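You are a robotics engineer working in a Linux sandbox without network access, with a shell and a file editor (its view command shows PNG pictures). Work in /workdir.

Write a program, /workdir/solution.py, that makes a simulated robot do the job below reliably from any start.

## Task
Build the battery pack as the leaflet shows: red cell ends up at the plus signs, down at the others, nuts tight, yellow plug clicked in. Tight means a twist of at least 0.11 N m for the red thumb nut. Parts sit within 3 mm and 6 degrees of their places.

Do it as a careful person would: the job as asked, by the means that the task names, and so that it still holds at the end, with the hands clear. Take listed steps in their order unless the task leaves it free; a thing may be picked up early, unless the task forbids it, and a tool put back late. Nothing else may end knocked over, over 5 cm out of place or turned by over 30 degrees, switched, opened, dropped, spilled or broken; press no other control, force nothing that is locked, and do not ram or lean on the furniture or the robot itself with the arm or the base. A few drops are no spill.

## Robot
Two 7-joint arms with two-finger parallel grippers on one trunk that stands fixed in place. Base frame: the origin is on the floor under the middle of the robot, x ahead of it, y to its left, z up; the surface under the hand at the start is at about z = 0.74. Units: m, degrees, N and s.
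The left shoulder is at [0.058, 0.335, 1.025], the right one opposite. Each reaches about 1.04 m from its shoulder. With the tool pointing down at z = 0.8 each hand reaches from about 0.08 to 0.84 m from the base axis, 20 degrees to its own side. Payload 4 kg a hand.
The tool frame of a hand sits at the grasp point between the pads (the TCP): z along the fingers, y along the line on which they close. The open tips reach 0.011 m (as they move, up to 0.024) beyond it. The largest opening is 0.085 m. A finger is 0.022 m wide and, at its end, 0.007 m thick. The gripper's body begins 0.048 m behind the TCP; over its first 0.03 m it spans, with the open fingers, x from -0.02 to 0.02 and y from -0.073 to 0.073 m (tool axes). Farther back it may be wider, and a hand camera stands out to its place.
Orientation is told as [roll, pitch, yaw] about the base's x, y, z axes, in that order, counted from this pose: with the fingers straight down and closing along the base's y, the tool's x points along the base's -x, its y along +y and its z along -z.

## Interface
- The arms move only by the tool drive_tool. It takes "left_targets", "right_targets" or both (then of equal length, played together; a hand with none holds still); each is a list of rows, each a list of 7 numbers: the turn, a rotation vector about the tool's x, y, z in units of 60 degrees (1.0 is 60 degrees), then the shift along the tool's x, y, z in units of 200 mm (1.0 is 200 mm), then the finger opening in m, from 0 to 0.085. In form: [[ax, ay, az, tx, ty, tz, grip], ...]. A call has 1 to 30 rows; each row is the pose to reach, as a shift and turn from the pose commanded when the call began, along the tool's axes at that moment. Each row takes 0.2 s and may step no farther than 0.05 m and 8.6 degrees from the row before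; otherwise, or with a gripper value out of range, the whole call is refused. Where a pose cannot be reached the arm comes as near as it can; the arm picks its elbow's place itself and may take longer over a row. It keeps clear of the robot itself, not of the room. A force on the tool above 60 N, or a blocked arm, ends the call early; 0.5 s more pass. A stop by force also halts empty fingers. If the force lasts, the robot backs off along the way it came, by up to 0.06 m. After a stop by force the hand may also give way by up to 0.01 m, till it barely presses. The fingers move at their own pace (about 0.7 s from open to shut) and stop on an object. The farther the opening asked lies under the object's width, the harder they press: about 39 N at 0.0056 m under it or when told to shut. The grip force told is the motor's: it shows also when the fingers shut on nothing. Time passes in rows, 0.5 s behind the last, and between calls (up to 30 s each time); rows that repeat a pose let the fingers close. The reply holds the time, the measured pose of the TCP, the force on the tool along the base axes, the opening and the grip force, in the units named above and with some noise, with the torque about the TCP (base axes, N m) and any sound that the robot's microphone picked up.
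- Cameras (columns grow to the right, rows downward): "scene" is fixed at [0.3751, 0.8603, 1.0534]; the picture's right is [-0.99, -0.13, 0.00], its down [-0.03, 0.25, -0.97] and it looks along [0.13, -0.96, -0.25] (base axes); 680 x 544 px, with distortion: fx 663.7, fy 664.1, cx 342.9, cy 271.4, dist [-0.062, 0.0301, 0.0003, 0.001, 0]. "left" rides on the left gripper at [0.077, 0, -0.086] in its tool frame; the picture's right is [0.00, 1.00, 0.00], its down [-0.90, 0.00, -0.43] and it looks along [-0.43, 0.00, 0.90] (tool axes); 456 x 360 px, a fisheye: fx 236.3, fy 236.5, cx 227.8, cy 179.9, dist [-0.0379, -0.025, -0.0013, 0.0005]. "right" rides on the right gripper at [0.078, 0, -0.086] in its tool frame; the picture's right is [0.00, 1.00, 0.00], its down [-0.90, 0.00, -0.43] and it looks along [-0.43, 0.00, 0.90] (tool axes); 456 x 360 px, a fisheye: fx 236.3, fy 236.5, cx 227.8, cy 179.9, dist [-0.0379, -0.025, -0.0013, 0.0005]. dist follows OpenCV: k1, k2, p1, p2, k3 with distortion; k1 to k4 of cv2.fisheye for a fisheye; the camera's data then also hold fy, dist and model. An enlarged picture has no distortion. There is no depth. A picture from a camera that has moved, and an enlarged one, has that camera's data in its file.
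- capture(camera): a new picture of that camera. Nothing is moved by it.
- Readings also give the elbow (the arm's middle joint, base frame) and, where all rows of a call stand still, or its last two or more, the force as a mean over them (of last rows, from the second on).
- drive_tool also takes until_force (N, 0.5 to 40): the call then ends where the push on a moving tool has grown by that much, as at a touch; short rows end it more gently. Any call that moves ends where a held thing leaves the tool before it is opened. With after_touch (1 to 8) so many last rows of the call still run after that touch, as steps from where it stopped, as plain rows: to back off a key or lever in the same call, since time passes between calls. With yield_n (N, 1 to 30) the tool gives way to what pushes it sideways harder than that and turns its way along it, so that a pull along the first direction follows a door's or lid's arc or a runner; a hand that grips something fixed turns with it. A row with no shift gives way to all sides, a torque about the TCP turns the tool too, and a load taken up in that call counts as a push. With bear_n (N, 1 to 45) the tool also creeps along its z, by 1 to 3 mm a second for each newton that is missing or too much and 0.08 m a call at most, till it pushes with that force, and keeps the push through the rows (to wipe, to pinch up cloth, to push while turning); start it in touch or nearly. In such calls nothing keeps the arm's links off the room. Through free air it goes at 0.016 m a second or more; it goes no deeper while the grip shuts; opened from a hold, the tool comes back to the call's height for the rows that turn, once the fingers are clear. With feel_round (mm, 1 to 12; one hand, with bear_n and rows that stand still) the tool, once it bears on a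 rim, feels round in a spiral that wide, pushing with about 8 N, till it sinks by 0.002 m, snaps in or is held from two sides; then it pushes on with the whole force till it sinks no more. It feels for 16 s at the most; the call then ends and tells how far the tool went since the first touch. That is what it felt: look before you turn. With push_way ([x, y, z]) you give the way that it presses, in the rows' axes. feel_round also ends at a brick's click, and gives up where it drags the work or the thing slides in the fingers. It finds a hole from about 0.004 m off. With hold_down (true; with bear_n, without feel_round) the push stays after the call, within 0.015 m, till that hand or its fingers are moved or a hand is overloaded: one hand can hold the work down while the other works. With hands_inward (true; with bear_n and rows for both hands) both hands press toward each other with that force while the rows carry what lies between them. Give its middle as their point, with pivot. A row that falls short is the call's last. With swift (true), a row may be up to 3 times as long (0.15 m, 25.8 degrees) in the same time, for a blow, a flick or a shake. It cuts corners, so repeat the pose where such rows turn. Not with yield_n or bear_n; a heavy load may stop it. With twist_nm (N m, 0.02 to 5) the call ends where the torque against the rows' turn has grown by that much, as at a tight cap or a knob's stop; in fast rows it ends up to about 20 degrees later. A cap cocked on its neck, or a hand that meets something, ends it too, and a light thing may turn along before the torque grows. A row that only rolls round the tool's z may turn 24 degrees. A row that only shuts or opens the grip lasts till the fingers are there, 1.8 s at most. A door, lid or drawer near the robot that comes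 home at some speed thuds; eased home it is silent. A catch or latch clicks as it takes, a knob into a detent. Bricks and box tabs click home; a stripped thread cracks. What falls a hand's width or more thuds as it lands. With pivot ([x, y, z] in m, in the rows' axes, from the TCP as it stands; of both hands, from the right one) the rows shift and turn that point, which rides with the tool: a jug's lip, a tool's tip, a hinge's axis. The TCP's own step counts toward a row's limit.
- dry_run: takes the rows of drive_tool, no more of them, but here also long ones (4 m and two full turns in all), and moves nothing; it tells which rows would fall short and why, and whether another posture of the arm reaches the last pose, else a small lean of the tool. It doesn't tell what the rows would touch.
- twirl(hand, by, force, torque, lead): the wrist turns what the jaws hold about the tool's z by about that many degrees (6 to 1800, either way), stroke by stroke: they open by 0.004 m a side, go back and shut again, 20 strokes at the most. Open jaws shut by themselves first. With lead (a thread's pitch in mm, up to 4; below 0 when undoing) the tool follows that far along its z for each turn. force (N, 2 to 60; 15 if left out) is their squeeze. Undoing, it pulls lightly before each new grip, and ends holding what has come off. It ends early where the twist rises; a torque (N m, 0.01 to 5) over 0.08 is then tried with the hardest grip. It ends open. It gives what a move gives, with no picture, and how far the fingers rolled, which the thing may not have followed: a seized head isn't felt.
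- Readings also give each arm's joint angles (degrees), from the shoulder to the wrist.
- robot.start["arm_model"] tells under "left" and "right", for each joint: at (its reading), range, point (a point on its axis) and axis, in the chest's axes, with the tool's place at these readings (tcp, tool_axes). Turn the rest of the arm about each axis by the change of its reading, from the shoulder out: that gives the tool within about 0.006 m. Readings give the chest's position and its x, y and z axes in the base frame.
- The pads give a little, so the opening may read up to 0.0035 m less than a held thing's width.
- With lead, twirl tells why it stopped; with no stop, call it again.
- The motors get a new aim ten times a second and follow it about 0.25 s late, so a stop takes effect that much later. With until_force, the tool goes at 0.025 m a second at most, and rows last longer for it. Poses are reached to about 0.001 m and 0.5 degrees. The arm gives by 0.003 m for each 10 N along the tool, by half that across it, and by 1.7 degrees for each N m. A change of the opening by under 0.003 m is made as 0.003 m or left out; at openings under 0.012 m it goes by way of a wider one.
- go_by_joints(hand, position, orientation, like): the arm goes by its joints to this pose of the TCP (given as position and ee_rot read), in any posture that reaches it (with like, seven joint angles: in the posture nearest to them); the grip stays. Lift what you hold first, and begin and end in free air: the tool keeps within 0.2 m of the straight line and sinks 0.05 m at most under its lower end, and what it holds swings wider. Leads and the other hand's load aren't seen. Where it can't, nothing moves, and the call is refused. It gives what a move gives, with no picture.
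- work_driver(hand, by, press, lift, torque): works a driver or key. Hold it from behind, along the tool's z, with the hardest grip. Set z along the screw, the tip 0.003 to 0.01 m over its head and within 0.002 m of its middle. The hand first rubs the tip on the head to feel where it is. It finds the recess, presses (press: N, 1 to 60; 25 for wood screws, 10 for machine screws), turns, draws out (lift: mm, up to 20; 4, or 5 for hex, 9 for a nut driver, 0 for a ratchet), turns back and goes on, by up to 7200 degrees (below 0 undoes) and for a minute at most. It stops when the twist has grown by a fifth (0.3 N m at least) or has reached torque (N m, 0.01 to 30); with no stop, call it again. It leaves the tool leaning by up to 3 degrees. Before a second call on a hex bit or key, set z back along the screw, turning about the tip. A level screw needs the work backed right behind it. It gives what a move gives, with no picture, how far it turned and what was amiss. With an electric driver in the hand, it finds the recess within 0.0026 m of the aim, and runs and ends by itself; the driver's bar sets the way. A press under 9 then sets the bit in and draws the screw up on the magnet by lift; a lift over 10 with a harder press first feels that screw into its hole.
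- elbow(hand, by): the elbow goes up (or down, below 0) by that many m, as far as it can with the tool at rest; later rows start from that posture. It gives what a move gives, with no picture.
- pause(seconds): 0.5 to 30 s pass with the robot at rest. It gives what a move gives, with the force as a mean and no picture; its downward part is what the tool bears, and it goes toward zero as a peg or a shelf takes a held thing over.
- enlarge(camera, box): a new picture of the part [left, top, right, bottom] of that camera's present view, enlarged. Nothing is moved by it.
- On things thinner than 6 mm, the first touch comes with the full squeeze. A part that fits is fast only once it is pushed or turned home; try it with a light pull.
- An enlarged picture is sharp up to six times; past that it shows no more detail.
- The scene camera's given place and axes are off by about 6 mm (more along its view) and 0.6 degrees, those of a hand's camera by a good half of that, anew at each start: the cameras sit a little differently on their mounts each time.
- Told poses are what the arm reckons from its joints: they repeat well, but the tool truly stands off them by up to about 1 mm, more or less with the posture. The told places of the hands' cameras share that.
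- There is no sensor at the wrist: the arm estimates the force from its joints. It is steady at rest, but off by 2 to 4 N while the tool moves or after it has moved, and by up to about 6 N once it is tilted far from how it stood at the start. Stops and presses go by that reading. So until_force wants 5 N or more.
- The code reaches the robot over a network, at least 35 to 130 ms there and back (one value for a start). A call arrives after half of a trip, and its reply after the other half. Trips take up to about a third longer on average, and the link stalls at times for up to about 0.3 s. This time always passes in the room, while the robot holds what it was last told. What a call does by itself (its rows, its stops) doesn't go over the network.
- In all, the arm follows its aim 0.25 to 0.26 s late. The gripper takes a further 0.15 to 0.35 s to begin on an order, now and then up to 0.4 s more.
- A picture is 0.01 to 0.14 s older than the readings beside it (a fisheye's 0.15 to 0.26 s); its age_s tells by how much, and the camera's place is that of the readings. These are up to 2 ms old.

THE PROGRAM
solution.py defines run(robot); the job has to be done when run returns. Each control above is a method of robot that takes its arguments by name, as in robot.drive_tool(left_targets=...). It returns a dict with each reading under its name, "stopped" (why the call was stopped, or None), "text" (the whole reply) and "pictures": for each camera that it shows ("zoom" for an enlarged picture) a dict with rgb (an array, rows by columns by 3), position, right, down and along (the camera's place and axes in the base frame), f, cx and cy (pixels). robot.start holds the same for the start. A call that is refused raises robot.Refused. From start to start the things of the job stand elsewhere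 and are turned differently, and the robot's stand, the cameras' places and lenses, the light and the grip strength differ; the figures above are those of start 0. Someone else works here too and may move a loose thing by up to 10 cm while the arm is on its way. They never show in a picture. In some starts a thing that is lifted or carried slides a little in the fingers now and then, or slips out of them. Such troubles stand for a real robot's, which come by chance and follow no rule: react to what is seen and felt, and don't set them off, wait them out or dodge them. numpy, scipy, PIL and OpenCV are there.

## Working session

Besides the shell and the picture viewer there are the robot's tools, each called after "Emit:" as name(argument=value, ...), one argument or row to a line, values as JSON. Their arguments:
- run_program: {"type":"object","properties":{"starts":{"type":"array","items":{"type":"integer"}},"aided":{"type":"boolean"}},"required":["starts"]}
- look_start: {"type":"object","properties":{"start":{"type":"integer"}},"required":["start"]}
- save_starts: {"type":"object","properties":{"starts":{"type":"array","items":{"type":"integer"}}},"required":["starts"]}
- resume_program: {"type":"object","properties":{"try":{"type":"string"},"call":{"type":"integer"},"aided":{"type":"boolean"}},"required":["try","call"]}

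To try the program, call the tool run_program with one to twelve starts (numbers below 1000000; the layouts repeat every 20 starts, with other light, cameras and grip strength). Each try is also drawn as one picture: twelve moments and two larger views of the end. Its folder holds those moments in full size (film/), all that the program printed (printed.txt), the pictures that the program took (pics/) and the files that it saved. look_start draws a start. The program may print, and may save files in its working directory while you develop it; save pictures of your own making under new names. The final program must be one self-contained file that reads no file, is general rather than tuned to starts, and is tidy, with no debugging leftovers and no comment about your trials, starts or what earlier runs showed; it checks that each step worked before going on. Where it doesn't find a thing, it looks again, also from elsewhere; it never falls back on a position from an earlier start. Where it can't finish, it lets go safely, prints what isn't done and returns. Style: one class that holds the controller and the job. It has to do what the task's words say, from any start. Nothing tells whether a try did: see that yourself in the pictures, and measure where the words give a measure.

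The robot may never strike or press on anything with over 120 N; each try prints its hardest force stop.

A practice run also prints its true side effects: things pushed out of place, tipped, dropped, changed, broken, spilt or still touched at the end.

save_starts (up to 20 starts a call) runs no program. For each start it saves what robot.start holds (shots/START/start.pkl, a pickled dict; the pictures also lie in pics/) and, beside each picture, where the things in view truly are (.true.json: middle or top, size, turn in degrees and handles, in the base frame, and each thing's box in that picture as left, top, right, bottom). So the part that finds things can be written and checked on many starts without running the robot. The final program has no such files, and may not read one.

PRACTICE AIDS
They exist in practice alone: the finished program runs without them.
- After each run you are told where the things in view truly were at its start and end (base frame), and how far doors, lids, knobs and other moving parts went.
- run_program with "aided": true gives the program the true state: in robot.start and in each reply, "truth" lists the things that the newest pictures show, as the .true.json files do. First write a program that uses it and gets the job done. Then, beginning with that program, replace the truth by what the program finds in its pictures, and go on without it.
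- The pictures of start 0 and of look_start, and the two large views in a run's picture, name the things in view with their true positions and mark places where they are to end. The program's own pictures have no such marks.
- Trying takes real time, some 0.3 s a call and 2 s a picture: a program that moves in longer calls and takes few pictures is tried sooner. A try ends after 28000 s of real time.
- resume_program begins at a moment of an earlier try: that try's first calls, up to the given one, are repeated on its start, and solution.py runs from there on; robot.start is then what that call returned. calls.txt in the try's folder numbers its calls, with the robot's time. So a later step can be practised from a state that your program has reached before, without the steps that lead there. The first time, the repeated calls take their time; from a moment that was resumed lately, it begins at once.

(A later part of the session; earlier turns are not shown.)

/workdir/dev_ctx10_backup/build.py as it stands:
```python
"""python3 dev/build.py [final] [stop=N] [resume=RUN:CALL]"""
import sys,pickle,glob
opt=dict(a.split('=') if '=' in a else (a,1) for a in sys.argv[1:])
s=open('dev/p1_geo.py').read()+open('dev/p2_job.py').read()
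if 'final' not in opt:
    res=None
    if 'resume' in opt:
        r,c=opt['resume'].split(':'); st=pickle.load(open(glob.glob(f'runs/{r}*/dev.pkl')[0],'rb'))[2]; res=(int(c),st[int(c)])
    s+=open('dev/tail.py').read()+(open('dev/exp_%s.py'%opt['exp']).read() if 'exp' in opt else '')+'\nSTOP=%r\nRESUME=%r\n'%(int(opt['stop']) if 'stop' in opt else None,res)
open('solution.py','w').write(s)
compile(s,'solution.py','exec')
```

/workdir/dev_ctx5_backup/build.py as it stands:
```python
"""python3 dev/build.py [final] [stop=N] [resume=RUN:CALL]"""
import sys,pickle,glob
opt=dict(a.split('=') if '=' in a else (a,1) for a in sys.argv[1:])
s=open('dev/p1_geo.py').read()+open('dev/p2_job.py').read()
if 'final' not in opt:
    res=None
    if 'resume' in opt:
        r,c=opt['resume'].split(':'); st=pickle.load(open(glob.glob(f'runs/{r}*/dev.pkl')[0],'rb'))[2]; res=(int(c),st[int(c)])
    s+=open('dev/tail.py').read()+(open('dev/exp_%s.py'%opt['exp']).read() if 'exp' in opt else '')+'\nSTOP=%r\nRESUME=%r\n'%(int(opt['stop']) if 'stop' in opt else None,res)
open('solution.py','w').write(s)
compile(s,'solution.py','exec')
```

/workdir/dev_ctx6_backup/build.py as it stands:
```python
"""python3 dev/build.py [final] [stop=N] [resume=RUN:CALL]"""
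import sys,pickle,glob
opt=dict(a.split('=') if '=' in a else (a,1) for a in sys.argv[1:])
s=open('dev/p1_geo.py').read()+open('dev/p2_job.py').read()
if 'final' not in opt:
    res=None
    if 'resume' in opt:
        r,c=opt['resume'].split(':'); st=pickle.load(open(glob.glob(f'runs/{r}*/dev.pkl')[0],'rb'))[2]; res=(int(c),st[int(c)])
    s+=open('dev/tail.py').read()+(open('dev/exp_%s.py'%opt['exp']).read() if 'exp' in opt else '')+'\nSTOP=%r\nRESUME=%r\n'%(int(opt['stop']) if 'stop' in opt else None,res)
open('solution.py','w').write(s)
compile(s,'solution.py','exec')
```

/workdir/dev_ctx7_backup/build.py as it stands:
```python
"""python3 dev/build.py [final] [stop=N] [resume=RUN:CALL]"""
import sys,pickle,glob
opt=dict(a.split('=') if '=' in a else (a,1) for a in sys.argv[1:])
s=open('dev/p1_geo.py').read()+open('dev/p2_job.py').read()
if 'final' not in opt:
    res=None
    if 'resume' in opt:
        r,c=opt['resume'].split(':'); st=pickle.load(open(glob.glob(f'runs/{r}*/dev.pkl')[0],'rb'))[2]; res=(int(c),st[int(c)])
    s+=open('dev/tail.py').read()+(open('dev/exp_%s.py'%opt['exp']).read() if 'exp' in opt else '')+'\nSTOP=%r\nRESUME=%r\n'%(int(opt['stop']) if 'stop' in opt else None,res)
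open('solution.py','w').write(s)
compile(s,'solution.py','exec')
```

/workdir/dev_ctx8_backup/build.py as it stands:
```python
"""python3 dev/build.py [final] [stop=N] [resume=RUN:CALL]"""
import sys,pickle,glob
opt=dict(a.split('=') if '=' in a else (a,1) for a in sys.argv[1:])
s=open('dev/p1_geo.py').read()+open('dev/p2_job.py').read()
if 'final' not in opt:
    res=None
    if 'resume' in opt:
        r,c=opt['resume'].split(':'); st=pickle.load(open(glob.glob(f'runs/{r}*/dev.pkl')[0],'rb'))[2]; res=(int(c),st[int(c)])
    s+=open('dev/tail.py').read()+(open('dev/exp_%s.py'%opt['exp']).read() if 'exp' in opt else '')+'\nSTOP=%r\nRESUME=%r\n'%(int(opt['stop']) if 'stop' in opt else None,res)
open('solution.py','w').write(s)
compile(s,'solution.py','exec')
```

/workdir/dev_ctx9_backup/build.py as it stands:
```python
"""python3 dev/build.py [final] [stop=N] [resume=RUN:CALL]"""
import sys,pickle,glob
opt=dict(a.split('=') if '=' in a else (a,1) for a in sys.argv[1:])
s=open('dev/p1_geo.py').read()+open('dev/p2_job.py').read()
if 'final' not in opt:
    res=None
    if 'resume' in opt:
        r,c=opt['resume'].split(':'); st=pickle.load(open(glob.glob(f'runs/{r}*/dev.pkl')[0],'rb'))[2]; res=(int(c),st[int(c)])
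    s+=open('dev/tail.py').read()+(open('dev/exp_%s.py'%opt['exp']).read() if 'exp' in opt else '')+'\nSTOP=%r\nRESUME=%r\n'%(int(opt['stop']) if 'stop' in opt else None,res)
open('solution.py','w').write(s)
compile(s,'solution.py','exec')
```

```bash
cd /workdir && cat dev/exp_nut.py dev/t_tw.py; grep -n "twirl" -A3 runs/031*1511*/log.txt | head -30; ls runs | tail -12
```

```text
Dev.steps = lambda s: [x for x in PackBuilder.steps(s) if x[0] in ('frame', 'cover', 'nut')]
import sys,glob,re,numpy as np
rows=[]
for f in sorted(glob.glob('runs/%s_*/log.txt'%sys.argv[1])):
    cur=None
    for l in open(f):
        m=re.search(r'fit locate feat .*? q \S+ \[(\S+) (\S+) (\S+) \| \S+ \S+ (\S+)\]',l)
        if m: H=np.array(m.groups(),float)
        m=re.match(r'=== STEP nut \[(\S+)',l)
        if m: sx=float(m[1]); cur=[f[5:].split('/')[0].replace('_start',':'),sx,[]]; rows.append(cur); tot=0
        m=re.match(r'(\d+) t(\d+) tighten (\w) 0 \[(.*?)\] \[(.*?)\] F \[(.*?)\].*rolled: ([\d.]+).*strokes: (\d+)(.*)',l)
        if m and cur:
            p=np.array(m[4].split(),float); tot+=float(m[7]); a=np.radians(H[3]); d=p[:2]-H[:2]-sx*np.array([np.cos(a),np.sin(a)])
            cur[2].append((m[3],p[2]-H[2]-27.5-max(76.8-tot/450,72),np.linalg.norm(d),float(m[7]),int(m[8]),np.hypot(*eval(m[5])[:2]),'T' if 'torque asked' in m[9] else '!' if 'stopped' in m[9] else ''))
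rows=[r for r in rows if r[2]]
print(len(rows))
for k in range(3):
    z=np.array([r[2][k][1] for r in rows if len(r[2])>k]); d=np.array([r[2][k][2] for r in rows if len(r[2])>k]); print(k,'dz',np.percentile(z,[0,5,25,50,75,95,100]).round(1),'xy',np.percentile(d,[50,95,100]).round(1))
print('total',np.percentile([sum(t[3] for t in r[2]) for r in rows],[0,2,5,25,50,75,95,100]))
R=sorted(rows,key=lambda r:min(t[1] for t in r[2]))
for r in (R if len(sys.argv)>2 else R[:12]+R[-3:]): print(r[0],r[1],r[2][0][0],' | '.join('dz%+.1f xy%.1f r%.0f s%d tilt%.1f%s'%t[1:] for t in r[2]))
030_start1400
030_start1403
030_start1409
030_start1415
031_start1500
031_start1501
031_start1503
031_start1505
031_start1509
031_start1511
031_start1513
031_start1518
```

```bash
cd /workdir && sed -n 505,811p dev/p2_job.py; sed -n 872,990p dev/p2_job.py
```

```text
    def search(self, kind):
        """Looks round the bench and yields each loose part of a kind, with the things round it.

        After a fall it begins at the holder, where the part would be in the way.
        """
        tried = []
        for hand in sorted(SIDES, key=lambda hand: hand != PARTS[kind].side):
            for x, y in sorted(SURVEY_SPOTS[hand], key=lambda spot: kind in self.spilled and abs(spot[0])):
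                point = apply(self.holder, MM * np.array([x + 45 * self.variation, y - 30 * abs(self.variation), 0]))
                self.make_room_for(hand)
                self.travel(hand, self.vantage(hand, point, 90 * SIDES[hand], 370))
                for guess in self.spot(self.capture(hand), kind):
                    if all(gap(guess, other)[0] > 15 for other in tried):
                        tried.append(guess)
                        found = self.examine(hand, kind, guess)
                        if found:
                            yield found

    def examine(self, hand, kind, guess):
        """Measures a part from close above, if need be from two places. It may have been moved since it was spotted.

        A small one that has fallen is first looked at aslant, because a cell on end hardly shows from above.
        """
        def look(slant):
            twist = heading(guess) % 180 - 90 if slant == BROADSIDE else 90 * SIDES[hand] + 20 * self.variation
            self.travel(hand, self.vantage(hand, guess[:3, 3], twist, 290 if spec.long else 210, slant))
            return self.capture(hand)

        spec, quality = PARTS[kind], 0
        fallen, convincing = kind in self.spilled and not spec.long, SURE_FIT if spec.long else GOOD_FIT
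        self.opening[hand] = WIDEST
        for _ in range(2):
            wide = look(ASLANT if fallen else STEEP)
            part = min(self.spot(wide, kind), key=lambda part: gap(part, guess)[0], default=None)
            if part is None or gap(part, guess)[0] > 130:
                return None
            moved, guess = gap(part, guess)[0] > 25, part
            if not moved:
                break
        corners = apply(guess, block(*spec.extent))
        if not fallen:
            views = [self.zoom(hand, corners)]
            part, quality = self.fit_loose(views, kind, guess, spec.doubts)
        if quality < convincing or tilt(kind, part) > SLIGHT_TILT or not shows_face(views, kind, part):
            views = [self.zoom(hand, corners, 35)]
            other = look(STEEP if fallen else BROADSIDE if spec.long else ASLANT)
            wide = other if fallen else wide
            part, quality = self.fit_fallen(views + [self.zoom(hand, corners, 45)], kind, guess)
        centre = apply(inverse(self.holder) @ part, spec.centre)
        loose = 0 < centre[2] < 0.1 and np.linalg.norm(self.pack - centre, axis=1).min() >= 4 * MM
        if not loose or quality < spec.least_fit + spec.proof:
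            return None
        return SimpleNamespace(kind=kind, part=levelled(kind, part), obstacles=self.clutter(wide, kind, part))

    def pick(self, found, choice):
        """Takes a part up, after a last look from just above it unless the pack is in the way of that."""
        hand, kind, upright = choice.hand, found.kind, tilt(found.kind, found.part) <= SLIGHT_TILT
        self.make_room_for(hand)
        self.opening[hand] = choice.width + PLAY
        self.travel(hand, within_reach(hand, raised(found.part @ choice.grasp, 50), FULL_REACH))
        views = self.close_ups(hand, kind, found.part)
        part, quality = self.fit_loose(views, kind, found.part)
        if not upright:
            part, _ = self.fit_loose(views, kind, found.part, level=True)
        if quality < PARTS[kind].least_fit or gap(part, found.part)[0] > 6:
            if beside(apply(self.holder, self.pack), kind, found.part).min() > 20:
                raise RuntimeError(f"the {kind} is no longer where it was")
            part = found.part
        self.close_on(kind, levelled(kind, part) if upright else part, choice)
        self.lift(hand, 25)

    def close_on(self, kind, part, choice):
        """Comes down over a part and grips it. What the fingers meet on the way is kept clear of from then on."""
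        hand, target = choice.hand, part @ choice.grasp
        over = within_reach(hand, raised(target, 20), FULL_REACH + 2 * MM)
        if not self.move(hand, over, step=5, until_force=10):
            self.settle(hand, over)
            self.move(hand, target, step=4, until_force=10)
        if gap(self.tool(hand), target)[0] > 3:
            outside, tip = self.opening[hand] / 2 + 4, fingertip(self.opening[hand])
            self.bumps.append(apply(self.tool(hand), block((-7, 7), (-outside, outside), (tip, tip))))
            raise RuntimeError(f"the {hand} hand met something on its way to the {kind}")
        self.take_hold(kind, choice)

    def fetch(self, hand, kind, later=None, stance=np.eye(4)):
        """Takes up a part in its grip for assembly, after righting it or moving it to a better spot if need be."""
        def direct(part, obstacles):
            grips = GRIPS[kind][:1] if tilt(kind, part) <= SLIGHT_TILT else []
            return self.best_grasp(hand, grasps(grips, stance), part, obstacles, later)

        for _ in range(5):
            self.unwind()
            for found in self.search(kind):
                choice = direct(found.part, found.obstacles)
                if choice:
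                    return self.pick(found, choice)
                if self.relay(found, direct):
                    break
            else:
                break
        self.bumps = []
        raise RuntimeError(f"no {kind} was found that can be picked up")

    def relay(self, found, direct):
        """Moves a part to a free spot in front of the holder, as far upright as it can be turned on the way."""
        def awry(hand, grasp, width):
            if needs_both_hands(kind, grasp):
                return 45 + self.strain(hand, self.offering(hand, kind, grasp) @ grasp, width, self.leaflet)
            return righted(kind, grasp, width)[0]

        def later(spot, obstacles):
            next_choice = direct(levelled(kind, spot), obstacles)
            return next_choice.cost if next_choice else np.inf

        kind, part = found.kind, found.part
        options = list(chain(pinches(kind, part), grasps(GRIPS[kind] if tilt(kind, part) <= SLIGHT_TILT else [])))
        choices = [self.best_grasp(hand, options, part, found.obstacles, partial(awry, hand)) for hand in SIDES]
        for first in sorted(filter(None, choices), key=lambda choice: choice.cost):
            last = self.second_grasp(kind, first) if needs_both_hands(kind, first.grasp) else first
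            spot = self.free_spot(last.hand, kind, last, later, part) if last else None
            if spot is not None:
                self.pick(found, first)
                self.held[first.hand].chances = 0
                if last is not first:
                    self.hand_over(self.offering(first.hand, kind, first.grasp), last)
                self.put_down(last.hand, spot)
                return True
        return False

    def offering(self, hand, kind, grasp):
        """Where a hand holds a long part out with its top towards the other hand."""
        spec, side = PARTS[kind], SIDES[hand]
        twist = 90 - 90 * side - np.degrees(np.arctan2(grasp[2, 1], -grasp[2, 0]))
        axes = turn(-50 * side * Y) @ tool_axes(twist) @ grasp[:3, :3].T
        return self.holder @ placed(0, spec.lane, 135) @ pose(axes=axes) @ pose(-spec.centre)

    def second_grasp(self, kind, first):
        """The grasp by which the other hand takes over a long part that is held out to it, or None."""
        def later(grasp, width):
            return righted(kind, grasp, width)[0] + 60 * (1 + (meeting @ grasp)[2, 2])

        meeting = self.offering(first.hand, kind, first.grasp)
        giver = np.vstack([block(*box, 6) for box in hand_boxes(first.width + PLAY)[:-2]])
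        obstacles = np.vstack([self.fixtures(), apply(self.holder, LOOSE_THINGS), apply(meeting @ first.grasp, giver),
                               apply(meeting, block(*PARTS[kind].extent, 6))])
        return self.best_grasp(OTHER[first.hand], grasps([TURNING_GRIP]), meeting, obstacles, later)

    def free_spot(self, hand, kind, hold, later=None, part=None):
        """Where in front of the holder a part can be put down with a hold, or None.

        later(spot, obstacles) is the cost of what follows if it is upright there, and part is where
        it lies now. If it isn't upright yet, the hand is left room to lean along the lane.
        """
        self.make_room_for(hand)
        self.travel(hand, self.vantage(hand, apply(self.holder, (0, LANE * MM, 0)), 0, 330))
        view = self.capture(hand)
        rgb, seen = self.bench_view(view, 5)
        unsafe = apply(raised(self.holder, 10), PLAN[::3, ::3][(~seen | (rgb.mean(2) < 70))[::3, ::3]])
        unsafe = unsafe if part is None else unsafe[beside(unsafe, kind, part) > 10]
        obstacles, rest = self.clutter(view, kind, part), righted(kind, hold.grasp, hold.width)[1]
        best, blocked, upright = (np.inf, None), np.vstack([obstacles, unsafe]), tilt(kind, rest) <= SLIGHT_TILT
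        for x, y in sorted(FREE_SPOTS, key=lambda spot: np.hypot(*spot)):
            for yaw in (0, 180, 90, 270) if upright else (0, 180):
                spot = self.holder @ placed(x, y, 0, yaw) @ rest
                if beside(blocked, kind, spot).min() > (9 if PARTS[kind].long else 20):
                    cost = self.strain(hand, spot @ hold.grasp, hold.width + PLAY, obstacles)
                    if later and upright and cost < best[0]:
                        cost += later(spot, obstacles)
                    if cost < best[0]:
                        best = cost, spot
            if best[0] < 12:
                break
        return best[1]

    def put_down(self, hand, spot):
        held = self.held[hand]
        self.travel(hand, within_reach(hand, raised(spot @ held.grasp, 25), FULL_REACH))
        self.move(hand, spot @ held.grasp, step=3, rest=1, pressing=True, until_force=12)
        self.let_go(hand)
        self.spilled.add(held.kind)
        self.lift(hand, 40)

    def set_aside(self, hand):
        held = self.held[hand]
        spot = self.free_spot(hand, held.kind, held)
        if spot is None:
            raise RuntimeError(f"there is no room to put the {held.kind} down")
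        self.put_down(hand, spot)

    def fetch_upright(self, kind, seat):
        """The left hand picks a part up and offers it to the right, which takes the end that is to be on top."""
        def later(grasp, width):
            return self.placing("right", kind, seat, grasp, width)[0]

        stance = REVERSED if seat[2, 0] < 0 else np.eye(4)
        options = list(grasps([TAKING_GRIPS[kind]], stance @ inverse(UPRIGHT)))
        obstacles, offers = np.vstack([self.fixtures(), apply(self.holder, LOOSE_THINGS)]), []
        for height in (65, 80, 100, 135):
            meeting = self.holder @ placed(0, LANE, height) @ pose(axes=turn(-45 * Y)) @ stance
            taking = self.best_grasp("right", options, meeting, obstacles, later)
            offers += [(taking.cost + 0.3 * height, meeting, taking)] if taking else []
        if not offers:
            raise RuntimeError(f"the {kind}'s place is out of reach")
        _, meeting, taking = min(offers, key=lambda offer: offer[0])
        if not self.held["left"]:
            self.fetch("left", kind, stance=stance)
        self.hand_over(meeting, taking)

    def hand_over(self, meeting, taking):
        """One hand holds a part out at the meeting place, and the other takes it."""
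        taker, giver = taking.hand, OTHER[taking.hand]
        held = self.held[giver]
        self.park(taker)
        self.travel(giver, meeting @ held.grasp)
        part = self.measure_held(giver)
        self.opening[taker] = taking.width + 18
        self.travel(taker, part @ taking.grasp @ placed(z=-70))
        self.move(taker, part @ taking.grasp @ placed(z=-35), rest=3)
        starts = (raised(part, rise) for rise in (0, 3, -3, -7))
        part, quality = best_fit(self.close_ups(taker, held.kind, part), PARTS[held.kind].shape, starts, [2] * 6)
        self.check_hold(giver)
        if quality < PARTS[held.kind].least_fit:
            raise RuntimeError(f"the {taker} hand doesn't see the offered {held.kind}")
        target = part @ taking.grasp
        self.settle(taker, target @ placed(z=-22))
        if self.move(taker, target, step=4, until_force=10):
            raise RuntimeError(f"the {taker} hand met something on its way to the offered {held.kind}")
        self.check_hold(giver)
        self.take_hold(held.kind, taking)
        self.held[taker].chances = held.chances
        self.let_go(giver)
        self.park(giver)

    # Assembling.

    def fitter(self, kind, seat):
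        """The hand that sets a part. A nut is turned by the left hand where that reaches it well."""
        top = self.holder @ seat @ next(grasps(GRIPS["nut"]))[0]
        by_left = kind == "nut" and stretch("left", top) < max(stretch("right", top), EASY_REACH)
        return "left" if by_left else "right"

    def line_up(self, hand, kind, seat):
        """Measures the held part in front of its seat, and brings it to just above the seat's rim."""
        held, spec = self.held[hand], PARTS[kind]
        if kind == "nut":
            goal = raised(self.holder @ seat, spec.thread)
            goal = turned_about(goal, goal[:3, 3], (120 * SIDES[hand] - twist_and_swing(goal @ held.grasp, 0)[0]) * Z)
            goal = within_reach(hand, goal @ held.grasp, FULL_REACH, goal[:3, 3]) @ inverse(held.grasp)
        else:
            goal = self.holder @ self.placing(hand, kind, seat, held.grasp, held.width)[1]
        hovering = raised(goal, spec.stroke + 14)
        in_lane, close_by = (pose(y * MM * self.holder[:3, 1]) @ hovering for y in (spec.lane, -42))
        self.make_room_for(hand)
        if kind not in TAKING_GRIPS:
            carried = raised(in_lane, LEVELS[0] - self.height(in_lane))
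            self.travel(hand, within_reach(hand, carried @ held.grasp, FULL_REACH))
        self.travel(hand, within_reach(hand, in_lane @ held.grasp, FULL_REACH))
        self.measure_held(hand)
        target, lopsided = goal @ held.grasp, spec.long and abs(held.grasp[0, 3]) > 45 * MM
        if lopsided or clearance(self.fixtures(), target, held.width + PLAY) < -4:
            raise RuntimeError(f"the {kind} sits askew in the {hand} hand")
        self.over_seat, self.located = True, False
        self.move(hand, close_by @ held.grasp, step=15)
        over = within_reach(hand, hovering @ held.grasp, FULL_REACH)
        path = line(self.aim[hand], over, 5) + line(over, raised(target, spec.dip + 9), 5)
        if self.drive(hand, path, until_force=12):
            raise RuntimeError(f"something is in the way of the {kind}")
        self.settle(hand, raised(target, spec.dip + 7))
        return goal

    def shortfall(self, hand, goal):
        """By how many millimetres the held part is above a goal, at its higher end."""
        corners = block(*PARTS[self.held[hand].kind].extent)
        return (apply(self.held_part(hand), corners) - apply(goal, corners))[:, 2].max() / MM

    def enter(self, hand, goal):
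        """Dips the held part past the rim of its seat, too lightly to jam it, till it finds the way in.

        A long part is looked at each time, because it swings in the fingers if one end is held back.
        With the others the hand feels round as a last resort.
        """
        held, spec = self.held[hand], PARTS[self.held[hand].kind]
        self.snapped = False
        for x, y in DIPS:
            high, low = (placed(x, y, spec.dip + above) @ goal @ held.grasp for above in (7, 0))
            self.drive(hand, [high] * 3 + line(high, low, 1.5) + [low] * 2, pressing=True)
            if spec.long:
                self.measure_held(hand)
            if self.shortfall(hand, goal) < spec.dip + spec.lag:
                return placed(x / 2, y / 2) @ goal
        if not spec.long:
            self.bear(hand, 10, rows=2, feel_round=3)
        if self.shortfall(hand, goal) > spec.dip + spec.lag:
            self.lift(hand, spec.stroke - spec.dip + 10)
            raise RuntimeError(f"the {held.kind} doesn't find its way into its seat")
        return pose(np.r_[self.held_part(hand)[:2, 3], goal[2, 3]], goal[:3, :3])

    def push_home(self, hand, goal):
        """Lowers the held part to its goal, and pushes where it sticks. The plug has to click."""
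        held = self.held[hand]
        self.entered = True
        self.move(hand, raised(goal @ held.grasp, -3), step=3, pressing=True, until_force=10)
        for force in PARTS[held.kind].pushes:
            if self.shortfall(hand, goal) > 2.8 or (held.kind == "plug" and not self.snapped):
                self.bear(hand, force)

            GRIPS[kind][0], np.eye(4))
        choice = self.best_grasp(hand, grasps([grip], stance), standing, self.fixtures())
        if choice is None:
            raise RuntimeError(f"the {kind} can't be gripped where it is")
        self.opening[hand] = choice.width + PLAY
        self.travel(hand, within_reach(hand, raised(standing @ choice.grasp, 45), FULL_REACH))
        self.close_on(kind, standing, choice)
        if self.entered and spec.long and rise > spec.dip / 2:
            return self.enter(hand, goal)
        if self.entered or rise < spec.dip + spec.lag:
            return raised(standing, -max(rise, 0))
        self.lift(hand, spec.stroke + 10)
        return None

    def install(self, kind, seat):
        """Brings a part to its seat, fastens it and looks whether it sits right."""
        hand, goal = self.fitter(kind, seat), None
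        if self.over_seat and not self.held[hand]:
            goal = self.retake(hand, kind, seat)
        if goal is None:
            self.over_seat = self.entered = False
            self.unwind()
            if not self.located:
                own_features = {"plug": SOCKET_SHAPE, "nut": [STUD_SHAPE[int(seat[0, 3] > 0)]]}
                self.locate(hand, own_features.get(kind, STUD_SHAPE))
            if not self.held[hand] and kind in TAKING_GRIPS:
                self.fetch_upright(kind, seat)
            elif not self.held[hand] and kind == "nut":
                self.fetch(hand, kind)
            elif not self.held[hand]:
                self.fetch(hand, kind, lambda grasp, width: self.placing(hand, kind, seat, grasp, width)[0])
            goal = self.enter(hand, self.line_up(hand, kind, seat))
        self.push_home(hand, goal)
        if kind == "nut":
            self.tighten(hand)
        else:
            self.let_go(hand)
        self.lift(hand, 45, rest=3)
        views = self.close_ups(hand, kind, self.holder @ seat)
        if not (self.find_at_seat(views, kind, seat)[1] or self.look_over_seat(hand, kind, seat)[1]):
            raise RuntimeError(f"the {kind} isn't seen in its seat")

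    def recover(self, giving_up=False):
        """After a mishap: a hold that has had its chances is given up, so that the part is taken anew."""
        if all(self.held.values()):
            self.let_go("left")
        for hand, held in self.held.items():
            if held and self.entered:
                self.let_go(hand)
        self.unwind()
        for hand, held in self.held.items():
            if held:
                held.chances -= 1
                if held.chances < 0 or giving_up:
                    self.over_seat = False
                    self.set_aside(hand)

    def attempt(self, action, *arguments):
        """Runs an action and tells whether it worked."""
        try:
            action(*arguments)
        except (RuntimeError, self.robot.Refused) as trouble:
            print(f"Trouble: {trouble}.")
            return False
        return True

    def complete(self, kind, seat):
        self.over_seat, self.entered, self.bumps, self.misses = False, False, [], []
        for variation in VARIATIONS:
            self.variation = variation
            if self.attempt(self.install, kind, seat):
                self.fitted.append((kind, seat))
                points = apply(seat, block(*PARTS[kind].extent, 6))
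                # Hands come from above, so the room under a part is taken too.
                self.pack = np.vstack([self.pack, points, points[::2] * (1, 1, 0.6)])
                return True
            self.attempt(self.recover)
        return False

    def prepare(self):
        """Finds the holder, reads its signs and calibrates the cameras."""
        self.unwind()
        self.find_holder()
        self.plus = self.study_front()
        self.calibrate("right")
        holder = self.holder
        self.calibrate("left")
        self.holder = holder
        self.locate("right", STUD_SHAPE)

    def steps(self):
        """The leaflet's steps: each part with its seat in the holder's frame."""
        red_up, red_down = placed(z=CONTACT_HEIGHT + 21) @ UPRIGHT, placed(z=CONTACT_HEIGHT + 21.8) @ UPRIGHT @ REVERSED
        return ([("cell", placed(x) @ red_up) for x, plus in zip(POCKETS, self.plus) if plus]
                + [("cell", placed(x) @ red_down) for x, plus in zip(POCKETS, self.plus) if not plus]
                + [("frame", placed(z=FRAME_SEAT))]
                + [("link", placed(x, 0, LINK_SEAT)) for x in POCKETS.reshape(3, 2).mean(1)]
                + [("cover", placed(z=COVER_SEAT))]
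                + [("nut", placed(x, 0, NUT_SEAT)) for x in STUDS]
                + [("plug", placed(SOCKET, 0, SOCKET_TOP) @ UPRIGHT)])

    def build(self):
        if self.attempt(self.prepare) or self.attempt(self.prepare):
            steps = self.steps()
            while steps and self.complete(*steps[0]):
                del steps[0]
            print("Not fitted: " + ", ".join(kind for kind, _ in steps) + "." if steps else "The pack is built.")
        else:
            print("Nothing is fitted: the holder couldn't be measured.")
        self.attempt(self.recover, True)
        for hand in SIDES:
            self.attempt(self.park, hand)


def run(robot):
    PackBuilder(robot).build()
```

```bash
cd /workdir && cat dev/tail.py; grep -n "tighten" runs/031_start1511/log.txt | cut -c1-400 | head -10
```

```text
# ---- DEV ----
import pickle, os, sys, time, traceback
np.set_printoptions(precision=2, suppress=True, linewidth=200)
LOG = open('log.txt', 'w', buffering=1)
def log(*a): print(*a, file=LOG)
def fmt(T): return '[%s | %s]' % (' '.join('%.2f' % v for v in T[:3, 3] / MM), ' '.join('%.1f' % v for v in rotation_of(T[:3, :3])))
DEV = None
_fit = fit
def fit(views, shape, start, slack, axes=np.eye(3), reaches=(24, 16, 8, 4, 3)):
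    r = _fit(views, shape, start, slack, axes, reaches)
    who = sys._getframe(1).f_code.co_name
    if who not in ('best_fit', 'best_lengthwise'): note(who, views, shape, start, slack, axes, reaches, r, 1)
    return r
def note(who, views, shape, start, slack, axes, reaches, r, count):
    name = next((k for k, p in PARTS.items() if any(shape[0] is piece for piece in p.shape + p.shows)), 'feat')
    log('   fit', who, name, [v['n'] for v in views], 'x%d q %.2f' % (count, r[1]), fmt(r[0]), 'd', fmt(inverse(start) @ r[0]))
    DEV.fits.append((who, name, [v['n'] for v in views], shape, start, slack, axes, reaches, r))
_best_fit = best_fit
def best_fit(views, shape, starts, slack, axes=np.eye(3), reaches=(24, 16, 8, 4, 3)):
    used = []
    def each():
        for s in starts: used.append(s); yield s
    r = _best_fit(views, shape, each(), slack, axes, reaches)
    f = sys._getframe(1); who = f.f_code.co_name
    if who == 'fit_loose': who = f.f_back.f_code.co_name
    note(who, views, shape, used[0], slack, axes, reaches, r, len(used))
    return r
_along = best_lengthwise
def best_lengthwise(views, kind, first, slack, axes=np.eye(3)):
    r = _along(views, kind, first, slack, axes)
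    if r is not first: note('along', views, PARTS[kind].shape, first[0], slack, axes, (24, 16, 8, 4, 3), r, 26)
    return r
_print = print
def print(*a, **k):
    if 'file' in k: return _print(*a, **k)
    _print(*a, **k); _print('PRINT', *a, file=LOG)
class Dev(PackBuilder):
    def __init__(s, robot):
        global DEV; DEV = s
        s.n = 0; s.fits = []; s.views = {}; s.states = {}
        super().__init__(robot)
    def call(s, control, **a):
        s.n += 1; r = super().call(control, **a)
        odd = [l for l in r['text'].split('\n') if l and not l.startswith(('left_', 'right_', 'chest', 't:')) and 'allow a turn' not in l]
        if control not in ('capture', 'enlarge'):
            h = a.get('hand') or ('left' if 'left_targets' in a else 'right')
            f = sys._getframe(1); names = []
            while f and f.f_code.co_name not in ('build', 'run', 'install', 'attempt'): names.append(f.f_code.co_name); f = f.f_back
            if f is None or True: log('%d t%.0f' % (s.n, r['t']), '<'.join(n for n in dict.fromkeys(names) if n not in ('call', 'drive', 'move', '<lambda>', 'make_room_for', 'prepare'))[:34], h[0], len(a.get(h + '_targets', [])), (np.array(r[h + '_position']) * 1000).round(1), r[h + '_ee_rot'], 'F', r[h + '_contact_force'], 'T', r[h + '_torque'], 'o%.1f' % (r[h + '_opening'] * 1000), 'J(%s)' % ' '.join('%.0f' % v for v in r[h + '_joint angles']), [o[:400] for o in odd] or '')
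        return r
    def view(s, hand, picture):
        v = super().view(hand, picture); v['n'] = s.n
        s.views[s.n] = {**{k: x for k, x in v.items() if k not in ('smooth', 'rgb', 'fingers')}, 'hand': hand, 'hands': [(s.tool(h), s.readings[h + '_opening'] / MM) for h in SIDES], 'gains': np.array(s.cameras[hand].gains), 'tool': s.tool(hand), 'holder': s.holder, 'leaflet': s.leaflet, 'pack': s.pack}
        return v
    def settle(s, hand, target):
        try: super().settle(hand, target)
        finally: log('   settled %.2f mm %.2f deg' % gap(s.tool(hand), target))
    def calibrate(s, hand):
        try: super().calibrate(hand)
        finally: log('CAL', hand, fmt(s.cameras[hand].correction), 'holder', fmt(s.holder), s.cameras[hand].gains)
    def pick(s, found, choice):
        log('PICK', found.kind, fmt(found.part), choice.hand, 'cost %.1f' % choice.cost, fmt(choice.grasp @ pose(axes=DOWN))); super().pick(found, choice)
    def spot(s, view, kind):
        r = super().spot(view, kind); log('   spot', kind, view['n'], [fmt(g) for g in r]); return r
    def measure_held(s, hand, *a, **k):
        r = super().measure_held(hand, *a, **k); log('   held', fmt(pose(axes=DOWN) @ inverse(s.held[hand].grasp))); return r
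    def shortfall(s, hand, goal):
        r = super().shortfall(hand, goal); e = apply(inverse(s.holder), [s.held_part(hand)[:3, 3], goal[:3, 3]]) / MM
        if sys._getframe(1).f_code.co_name == 'enter': log('   dip', s.held[hand].kind, 'lag %.2f' % (r - PARTS[s.held[hand].kind].dip), 'off %.2f %.2f' % tuple((e[0] - e[1])[:2]))
        return r
    def push_home(s, hand, goal):
        try: super().push_home(hand, goal)
        finally:
            if s.held[hand]: log('   short %.2f' % (s.height(s.held_part(hand)) - s.height(goal)), 'snapped', s.snapped)
    def find_at_seat(s, *a):
        r = super().find_at_seat(*a); log('   seated', r[1]); return r
    def complete(s, kind, seat):
        s.states[s.n] = pickle.dumps(dict(aim=s.aim, opening=s.opening, held=s.held, holder=s.holder, leaflet=s.leaflet, pack=s.pack, plus=s.plus, cams={h: (c.correction, c.gains, c.mount, {k: (v if k != 'rgb' else v.shape) for k, v in c.lens.items()}) for h, c in s.cameras.items()}, index=next(i for i, (k, q) in enumerate(PackBuilder.steps(s)) if k == kind and np.allclose(q, seat))))
        log('=== STEP', kind, fmt(seat), 'after call', s.n, 't %.0f cpu %.0f' % (s.readings['t'], time.process_time())); return super().complete(kind, seat)
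    def prepare(s):
        s.first = 0
        if not RESUME: return super().prepare()
        st = pickle.loads(RESUME[1]); s.n = RESUME[0]; s.first = st['index']; s.plus = st.get('plus', [True, False] * 3); s.wound = set()
        for k in ('aim', 'opening', 'held', 'holder', 'leaflet', 'pack'): setattr(s, k, st[k])
        for h, (c, g, m, lens) in st['cams'].items(): s.cameras[h] = SimpleNamespace(correction=c, gains=g, mount=m, lens={**lens, 'rgb': np.zeros(lens['rgb'])})
    def steps(s): return super().steps()[s.first:STOP]
def run(robot):
    if RESUME:
        lens = dict(position=np.zeros(3), right=X, down=Y, along=Z)
        robot.start['pictures'] = {h: lens for h in SIDES}
    d = Dev(robot)
    try: d.build()
    except Exception: log(traceback.format_exc()); raise
    finally: pickle.dump((d.views, d.fits, d.states), open('dev.pkl', 'wb'))
1167:683 t1232 tighten l 0 [490.6 157.  840. ] [-0.4, -0.6, -60.7] F [-0.8, 1.0, 0.3] T [-0.23, -0.28, 0.09] o24.8 J(-15 54 -66 99 54 65 174) ['fingers rolled: 900.0', 'strokes: 6']
1169:684 t1303 tighten l 0 [490.5 157.7 836.9] [-0.9, -0.4, -51.2] F [-0.6, -0.4, 0.9] T [-0.09, -0.01, 0.14] o24.4 J(-14 52 -60 98 50 61 168) ['fingers rolled: 890.0', 'strokes: 6']
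1170:685 t1353 tighten l 0 [491.4 152.3 842.9] [2.3, -1.8, -140.1] F [-0.2, 0.2, 1.5] T [-0.12, -0.14, 0.0] o0.0 J(-13 49 -58 99 46 57 -100) ['heard: thud', 'fingers rolled: 240.0', 'strokes: 4', 'stopped: the grip shut on nothing']
1172:686 t1355 tighten l 0 [491.4 152.3 842.8] [2.3, -1.8, -140.1] F [-0.2, 0.2, 1.4] T [-0.11, -0.13, 0.0] o0.0 J(-13 49 -58 99 46 57 -100) ['fingers rolled: 0.0', 'strokes: 0', 'stopped: the jaws are shut, and hold nothing']
1173:687 t1357 tighten l 0 [491.4 152.3 842.8] [2.3, -1.8, -140.1] F [-0.2, 0.2, 1.5] T [-0.12, -0.14, 0.0] o0.0 J(-13 49 -58 99 46 57 -100) ['fingers rolled: 0.0', 'strokes: 0', 'stopped: the jaws are shut, and hold nothing']
1174:688 t1359 set_fingers<tighten l 1 [491.4 152.3 842.9] [2.3, -1.8, -140.1] F [-0.2, 0.3, 1.5] T [-0.12, -0.15, 0.01] o30.0 J(-13 49 -58 99 46 57 -100) 
```

```bash
cd /workdir && python3 dev/build.py exp=nut && echo built
```

```text
built
```

Emit:
run_program(
  starts=[1511,1500,1509,1517,1512,1503],
  aided=true,
)

```text
start 1511: the program ran to its end; ended at 768 s after 232 calls; force stops 0; side effects: none; picture: runs/032_start1511/film.png
truly, at the start (base frame, m): green cell middle [0.344, 0.314, 0.759], turned -81.0 degrees; green cell middle [0.351, 0.273, 0.759], turned -81.0 degrees; green cell middle [0.357, 0.231, 0.759], turned -81.0 degrees; green cell middle [0.364, 0.19, 0.759], turned -81.0 degrees; green cell middle [0.37, 0.148, 0.759], turned -81.0 degrees; green cell middle [0.376, 0.107, 0.759], turned -81.0 degrees; grey cell frame middle [0.389, -0.195, 0.747], turned -85.0 degrees; copper link middle [0.576, -0.006, 0.748], turned -47.0 degrees; copper link middle [0.551, -0.165, 0.748], turned 61.0 degrees; copper link middle [0.652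, -0.343, 0.748], turned 147.0 degrees; blue pack cover middle [0.488, -0.298, 0.747], turned -77.0 degrees; red thumb nut middle [0.568, 0.27, 0.746], turned -175.0 degrees; red thumb nut middle [0.436, 0.266, 0.746], turned -3.0 degrees; yellow arming plug middle [0.437, 0.218, 0.748], turned 173.0 degrees; plug rest middle [0.491, 0.275, 0.746], turned -86.0 degrees; cell board middle [0.36, 0.21, 0.745], turned -81.0 degrees
truly, at the end (base frame, m): green cell middle [0.344, 0.314, 0.759], turned -81.0 degrees; green cell middle [0.351, 0.273, 0.759], turned -81.0 degrees; green cell middle [0.357, 0.231, 0.759], turned -81.0 degrees; green cell middle [0.364, 0.19, 0.759], turned -81.0 degrees; green cell middle [0.37, 0.148, 0.759], turned -81.0 degrees; green cell middle [0.376, 0.107, 0.759], turned -81.0 degrees; grey cell frame middle [0.497, 0.065, 0.791], turned -85.0 degrees; copper link middle [0.576, -0.006, 0.748], turned -47.0 degrees; copper link middle [0.551, -0.165, 0.748], turned 61.0 degrees; copper link middle [0.652, -0.343, 0.748], turned 147.0 degrees; blue pack cover middle [0.497, 0.065, 0.805], turned 95.0 degrees; red thumb nut middle [0.505, -0.026, 0.818], turned -86.0 degrees; red thumb nut middle [0.49, 0.157, 0.818], turned -20.0 degrees; yellow arming plug middle [0.437, 0.218, 0.748], turned 173.0 degrees; plug rest middle [0.491, 0.275, 0.746], turned -86.0 degrees; cell board middle [0.36, 0.21, 0.745], turned -81.0 degrees
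Trouble: the nut is no longer where it was.
The pack is built.

start 1500: the program ran to its end; ended at 812 s after 270 calls; force stops 0; side effects: none; picture: runs/032_start1500/film.png
truly, at the start (base frame, m): green cell middle [0.493, 0.286, 0.759], turned -98.0 degrees; green cell middle [0.487, 0.245, 0.759], turned -98.0 degrees; green cell middle [0.482, 0.203, 0.759], turned -98.0 degrees; green cell middle [0.476, 0.162, 0.759], turned -98.0 degrees; green cell middle [0.47, 0.12, 0.759], turned -98.0 degrees; green cell middle [0.464, 0.078, 0.759], turned -98.0 degrees; grey cell frame middle [0.446, -0.28, 0.747], turned -78.0 degrees; copper link middle [0.687, 0.019, 0.748], turned 4.0 degrees; copper link middle [0.73, -0.351, 0.748], turned 39.0 degrees; copper link middle [0.48, 0.009, 0.748], turned 22.0 degrees; blue pack cover middle [0.576, -0.319, 0.747], turned -99.0 degrees; red thumb nut middle [0.599, 0.343, 0.746], turned 83.0 degrees; red thumb nut middle [0.709, 0.273, 0.746], turned 20.0 degrees; yellow arming plug middle [0.564, 0.188, 0.746], turned -127.0 degrees; cell board middle [0.479, 0.182, 0.745], turned -98.0 degrees; cell holder middle [0.602, -0.034, 0.784], turned -95.0 degrees
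truly, at the end (base frame, m): green cell middle [0.493, 0.286, 0.759], turned -98.0 degrees; green cell middle [0.487, 0.245, 0.759], turned -98.0 degrees; green cell middle [0.482, 0.203, 0.759], turned -98.0 degrees; green cell middle [0.476, 0.162, 0.759], turned -98.0 degrees; green cell middle [0.47, 0.12, 0.759], turned -98.0 degrees; green cell middle [0.464, 0.078, 0.759], turned -98.0 degrees; grey cell frame middle [0.603, -0.022, 0.791], turned -95.0 degrees; copper link middle [0.687, 0.019, 0.748], turned 4.0 degrees; copper link middle [0.73, -0.351, 0.748], turned 39.0 degrees; copper link middle [0.48, 0.009, 0.748], turned 22.0 degrees; blue pack cover middle [0.603, -0.022, 0.805], turned -95.0 degrees; red thumb nut middle [0.595, -0.114, 0.818], turned 180.0 degrees; red thumb nut middle [0.612, 0.069, 0.818], turned 46.0 degrees; yellow arming plug middle [0.564, 0.188, 0.746], turned -127.0 degrees; cell board middle [0.479, 0.182, 0.745], turned -98.0 degrees; damper middle [0.393, -0.769, 0.8], turned -95.0 degrees
The pack is built.

start 1509: the program ran to its end; ended at 885 s after 288 calls; force stops 0; side effects: none; picture: runs/032_start1509/film.png
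truly, at the start (base frame, m): green cell middle [0.616, 0.32, 0.759], turned -94.0 degrees; green cell middle [0.614, 0.278, 0.759], turned -94.0 degrees; green cell middle [0.611, 0.236, 0.759], turned -94.0 degrees; green cell middle [0.608, 0.194, 0.759], turned -94.0 degrees; green cell middle [0.606, 0.152, 0.759], turned -94.0 degrees; green cell middle [0.603, 0.111, 0.759], turned -94.0 degrees; grey cell frame middle [0.529, -0.321, 0.747], turned -97.0 degrees; copper link middle [0.754, -0.235, 0.748], turned -133.0 degrees; copper link middle [0.548, -0.179, 0.748], turned 67.0 degrees; copper link middle [0.739, -0.325, 0.748], turned -139.0 degrees; blue pack cover middle [0.662, -0.302, 0.747], turned -102.0 degrees; red thumb nut middle [0.824, 0.341, 0.746], turned 122.0 degrees; red thumb nut middle [0.71, 0.244, 0.746], turned 119.0 degrees; yellow arming plug middle [0.803, 0.136, 0.746], turned -37.0 degrees; cell board middle [0.61, 0.215, 0.745], turned -94.0 degrees; cell holder middle [0.713, -0.046, 0.784], turned -97.0 degrees
truly, at the end (base frame, m): green cell middle [0.616, 0.32, 0.759], turned -94.0 degrees; green cell middle [0.614, 0.278, 0.759], turned -94.0 degrees; green cell middle [0.611, 0.236, 0.759], turned -94.0 degrees; green cell middle [0.608, 0.194, 0.759], turned -94.0 degrees; green cell middle [0.606, 0.152, 0.759], turned -94.0 degrees; green cell middle [0.603, 0.111, 0.759], turned -94.0 degrees; grey cell frame middle [0.714, -0.034, 0.791], turned -97.0 degrees; copper link middle [0.754, -0.235, 0.748], turned -133.0 degrees; copper link middle [0.548, -0.179, 0.748], turned 67.0 degrees; copper link middle [0.739, -0.325, 0.748], turned -139.0 degrees; blue pack cover middle [0.714, -0.034, 0.805],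 turned -97.0 degrees; red thumb nut middle [0.703, -0.125, 0.818], turned -173.0 degrees; red thumb nut middle [0.725, 0.057, 0.818], turned 135.0 degrees; yellow arming plug middle [0.803, 0.136, 0.746], turned -37.0 degrees; damper middle [0.416, -0.766, 0.8], turned -97.0 degrees; cell board middle [0.61, 0.215, 0.745], turned -94.0 degrees
Trouble: the frame is no longer where it was.
The pack is built.

start 1517: the program ran to its end; ended at 868 s after 307 calls; force stops 0; side effects: none; picture: runs/032_start1517/film.png
truly, at the start (base frame, m): green cell middle [0.525, 0.289, 0.759], turned -96.0 degrees; green cell middle [0.52, 0.248, 0.759], turned -96.0 degrees; green cell middle [0.515, 0.206, 0.759], turned -96.0 degrees; green cell middle [0.51, 0.164, 0.759], turned -96.0 degrees; green cell middle [0.506, 0.122, 0.759], turned -96.0 degrees; green cell middle [0.501, 0.081, 0.759], turned -96.0 degrees; grey cell frame middle [0.524, -0.451, 0.747], turned 93.0 degrees; copper link middle [0.457, -0.121, 0.748], turned -180.0 degrees; copper link middle [0.425, -0.282, 0.748], turned 95.0 degrees; copper link middle [0.423, -0.177, 0.748], turned 85.0 degrees; blue pack cover middle [0.687, -0.422, 0.747], turned 179.0 degrees; red thumb nut middle [0.713, 0.343, 0.746], turned 104.0 degrees; red thumb nut middle [0.639, 0.254, 0.746], turned 116.0 degrees; yellow arming plug middle [0.594, 0.087, 0.746], turned 89.0 degrees; cell holder middle [0.585, -0.096, 0.784], turned -92.0 degrees; cell board middle [0.513, 0.185, 0.745], turned -96.0 degrees
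truly, at the end (base frame, m): green cell middle [0.525, 0.289, 0.759], turned -96.0 degrees; green cell middle [0.52, 0.248, 0.759], turned -96.0 degrees; green cell middle [0.515, 0.206, 0.759], turned -96.0 degrees; green cell middle [0.51, 0.164, 0.759], turned -96.0 degrees; green cell middle [0.506, 0.122, 0.759], turned -96.0 degrees; green cell middle [0.501, 0.081, 0.759], turned -96.0 degrees; grey cell frame middle [0.586, -0.084, 0.791], turned 88.0 degrees; copper link middle [0.457, -0.121, 0.748], turned -180.0 degrees; copper link middle [0.425, -0.282, 0.748], turned 95.0 degrees; copper link middle [0.423, -0.177, 0.748], turned 85.0 degrees; blue pack cover middle [0.586, -0.084, 0.805], turned -92.0 degrees; red thumb nut middle [0.582, -0.176, 0.818], turned -122.0 degrees; red thumb nut middle [0.589, 0.008, 0.818], turned 140.0 degrees; yellow arming plug middle [0.594, 0.087, 0.746], turned 89.0 degrees; folded yellow club t-shirt middle [0.474, 0.586, 0.771], turned -91.0 degrees; folded yellow club t-shirt middle [0.477, 0.59, 0.75], turned -94.0 degrees
Trouble: the frame slipped out of the right hand.
The pack is built.

start 1512: the program ran to its end; ended at 888 s after 308 calls; force stops 0; side effects: none; picture: runs/032_start1512/film.png
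truly, at the start (base frame, m): green cell middle [0.533, 0.295, 0.759], turned -85.0 degrees; green cell middle [0.536, 0.253, 0.759], turned -85.0 degrees; green cell middle [0.54, 0.212, 0.759], turned -85.0 degrees; green cell middle [0.544, 0.17, 0.759], turned -85.0 degrees; green cell middle [0.548, 0.128, 0.759], turned -85.0 degrees; green cell middle [0.552, 0.086, 0.759], turned -85.0 degrees; grey cell frame middle [0.597, -0.304, 0.747], turned 100.0 degrees; copper link middle [0.781, -0.265, 0.748], turned 142.0 degrees; copper link middle [0.746, 0.025, 0.748], turned 29.0 degrees; copper link middle [0.708, -0.326, 0.748], turned 73.0 degrees; blue pack cover middle [0.832, -0.456, 0.747], turned -159.0 degrees; red thumb nut middle [0.692, 0.259, 0.746], turned 65.0 degrees; red thumb nut middle [0.609, 0.262, 0.746], turned -63.0 degrees; yellow arming plug middle [0.74, 0.139, 0.746], turned 137.0 degrees; cell board middle [0.542, 0.191, 0.745], turned -85.0 degrees; plug rest middle [0.67, 0.177, 0.746], turned -85.0 degrees
truly, at the end (base frame, m): green cell middle [0.533, 0.295, 0.759], turned -85.0 degrees; green cell middle [0.536, 0.253, 0.759], turned -85.0 degrees; green cell middle [0.54, 0.212, 0.759], turned -85.0 degrees; green cell middle [0.544, 0.17, 0.759], turned -85.0 degrees; green cell middle [0.548, 0.128, 0.759], turned -85.0 degrees; green cell middle [0.552, 0.086, 0.759], turned -85.0 degrees; grey cell frame middle [0.68, -0.033, 0.791], turned 95.0 degrees; copper link middle [0.781, -0.265, 0.748], turned 142.0 degrees; copper link middle [0.746, 0.025, 0.748], turned 29.0 degrees; copper link middle [0.708, -0.326, 0.748], turned 73.0 degrees; blue pack cover middle [0.679, -0.033, 0.805], turned -85.0 degrees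; red thumb nut middle [0.671, 0.058, 0.818], turned 96.0 degrees; red thumb nut middle [0.688, -0.125, 0.818], turned 65.0 degrees; yellow arming plug middle [0.74, 0.139, 0.746], turned 137.0 degrees; folded yellow club t-shirt middle [0.48, 0.616, 0.771], turned -83.0 degrees; folded yellow club t-shirt middle [0.483, 0.62, 0.75], turned -86.0 degrees
Trouble: the signs or the leaflet weren't made out.
Trouble: the left hand missed the nut.
The pack is built.

start 1503: the program ran to its end; ended at 776 s after 243 calls; force stops 0; side effects: none; picture: runs/032_start1503/film.png
truly, at the start (base frame, m): green cell middle [0.414, 0.267, 0.759], turned -88.0 degrees; green cell middle [0.415, 0.225, 0.759], turned -88.0 degrees; green cell middle [0.416, 0.183, 0.759], turned -88.0 degrees; green cell middle [0.417, 0.141, 0.759], turned -88.0 degrees; green cell middle [0.419, 0.099, 0.759], turned -88.0 degrees; green cell middle [0.42, 0.057, 0.759], turned -88.0 degrees; grey cell frame middle [0.314, -0.425, 0.747], turned -94.0 degrees; copper link middle [0.479, -0.299, 0.748], turned 16.0 degrees; copper link middle [0.392, -0.23, 0.748], turned -27.0 degrees; copper link middle [0.522, -0.419, 0.748], turned -140.0 degrees; blue pack cover middle [0.42, -0.475, 0.747], turned 98.0 degrees; red thumb nut middle [0.586, 0.236, 0.746], turned -117.0 degrees; red thumb nut middle [0.497, 0.2, 0.746], turned 170.0 degrees; yellow arming plug middle [0.62, 0.18, 0.746], turned 163.0 degrees; plug rest middle [0.528, 0.116, 0.746], turned -94.0 degrees; cell board middle [0.417, 0.162, 0.745], turned -88.0 degrees
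truly, at the end (base frame, m): green cell middle [0.414, 0.267, 0.759], turned -88.0 degrees; green cell middle [0.415, 0.225, 0.759], turned -88.0 degrees; green cell middle [0.416, 0.183, 0.759], turned -88.0 degrees; green cell middle [0.417, 0.141, 0.759], turned -88.0 degrees; green cell middle [0.419, 0.099, 0.759], turned -88.0 degrees; green cell middle [0.42, 0.057, 0.759], turned -88.0 degrees; grey cell frame middle [0.504, -0.093, 0.791], turned -94.0 degrees; copper link middle [0.479, -0.299, 0.748], turned 16.0 degrees; copper link middle [0.392, -0.23, 0.748], turned -27.0 degrees; copper link middle [0.522, -0.419, 0.748], turned -140.0 degrees; blue pack cover middle [0.504, -0.093, 0.805], turned -94.0 degrees; red thumb nut middle [0.497, -0.185, 0.818], turned -142.0 degrees; red thumb nut middle [0.51, -0.001, 0.818], turned 170.0 degrees; yellow arming plug middle [0.62, 0.18, 0.746], turned 163.0 degrees; folded yellow club t-shirt middle [0.412, 0.58, 0.771], turned -93.0 degrees; folded yellow club t-shirt middle [0.415, 0.584, 0.75], turned -95.0 degrees
The pack is built.
```

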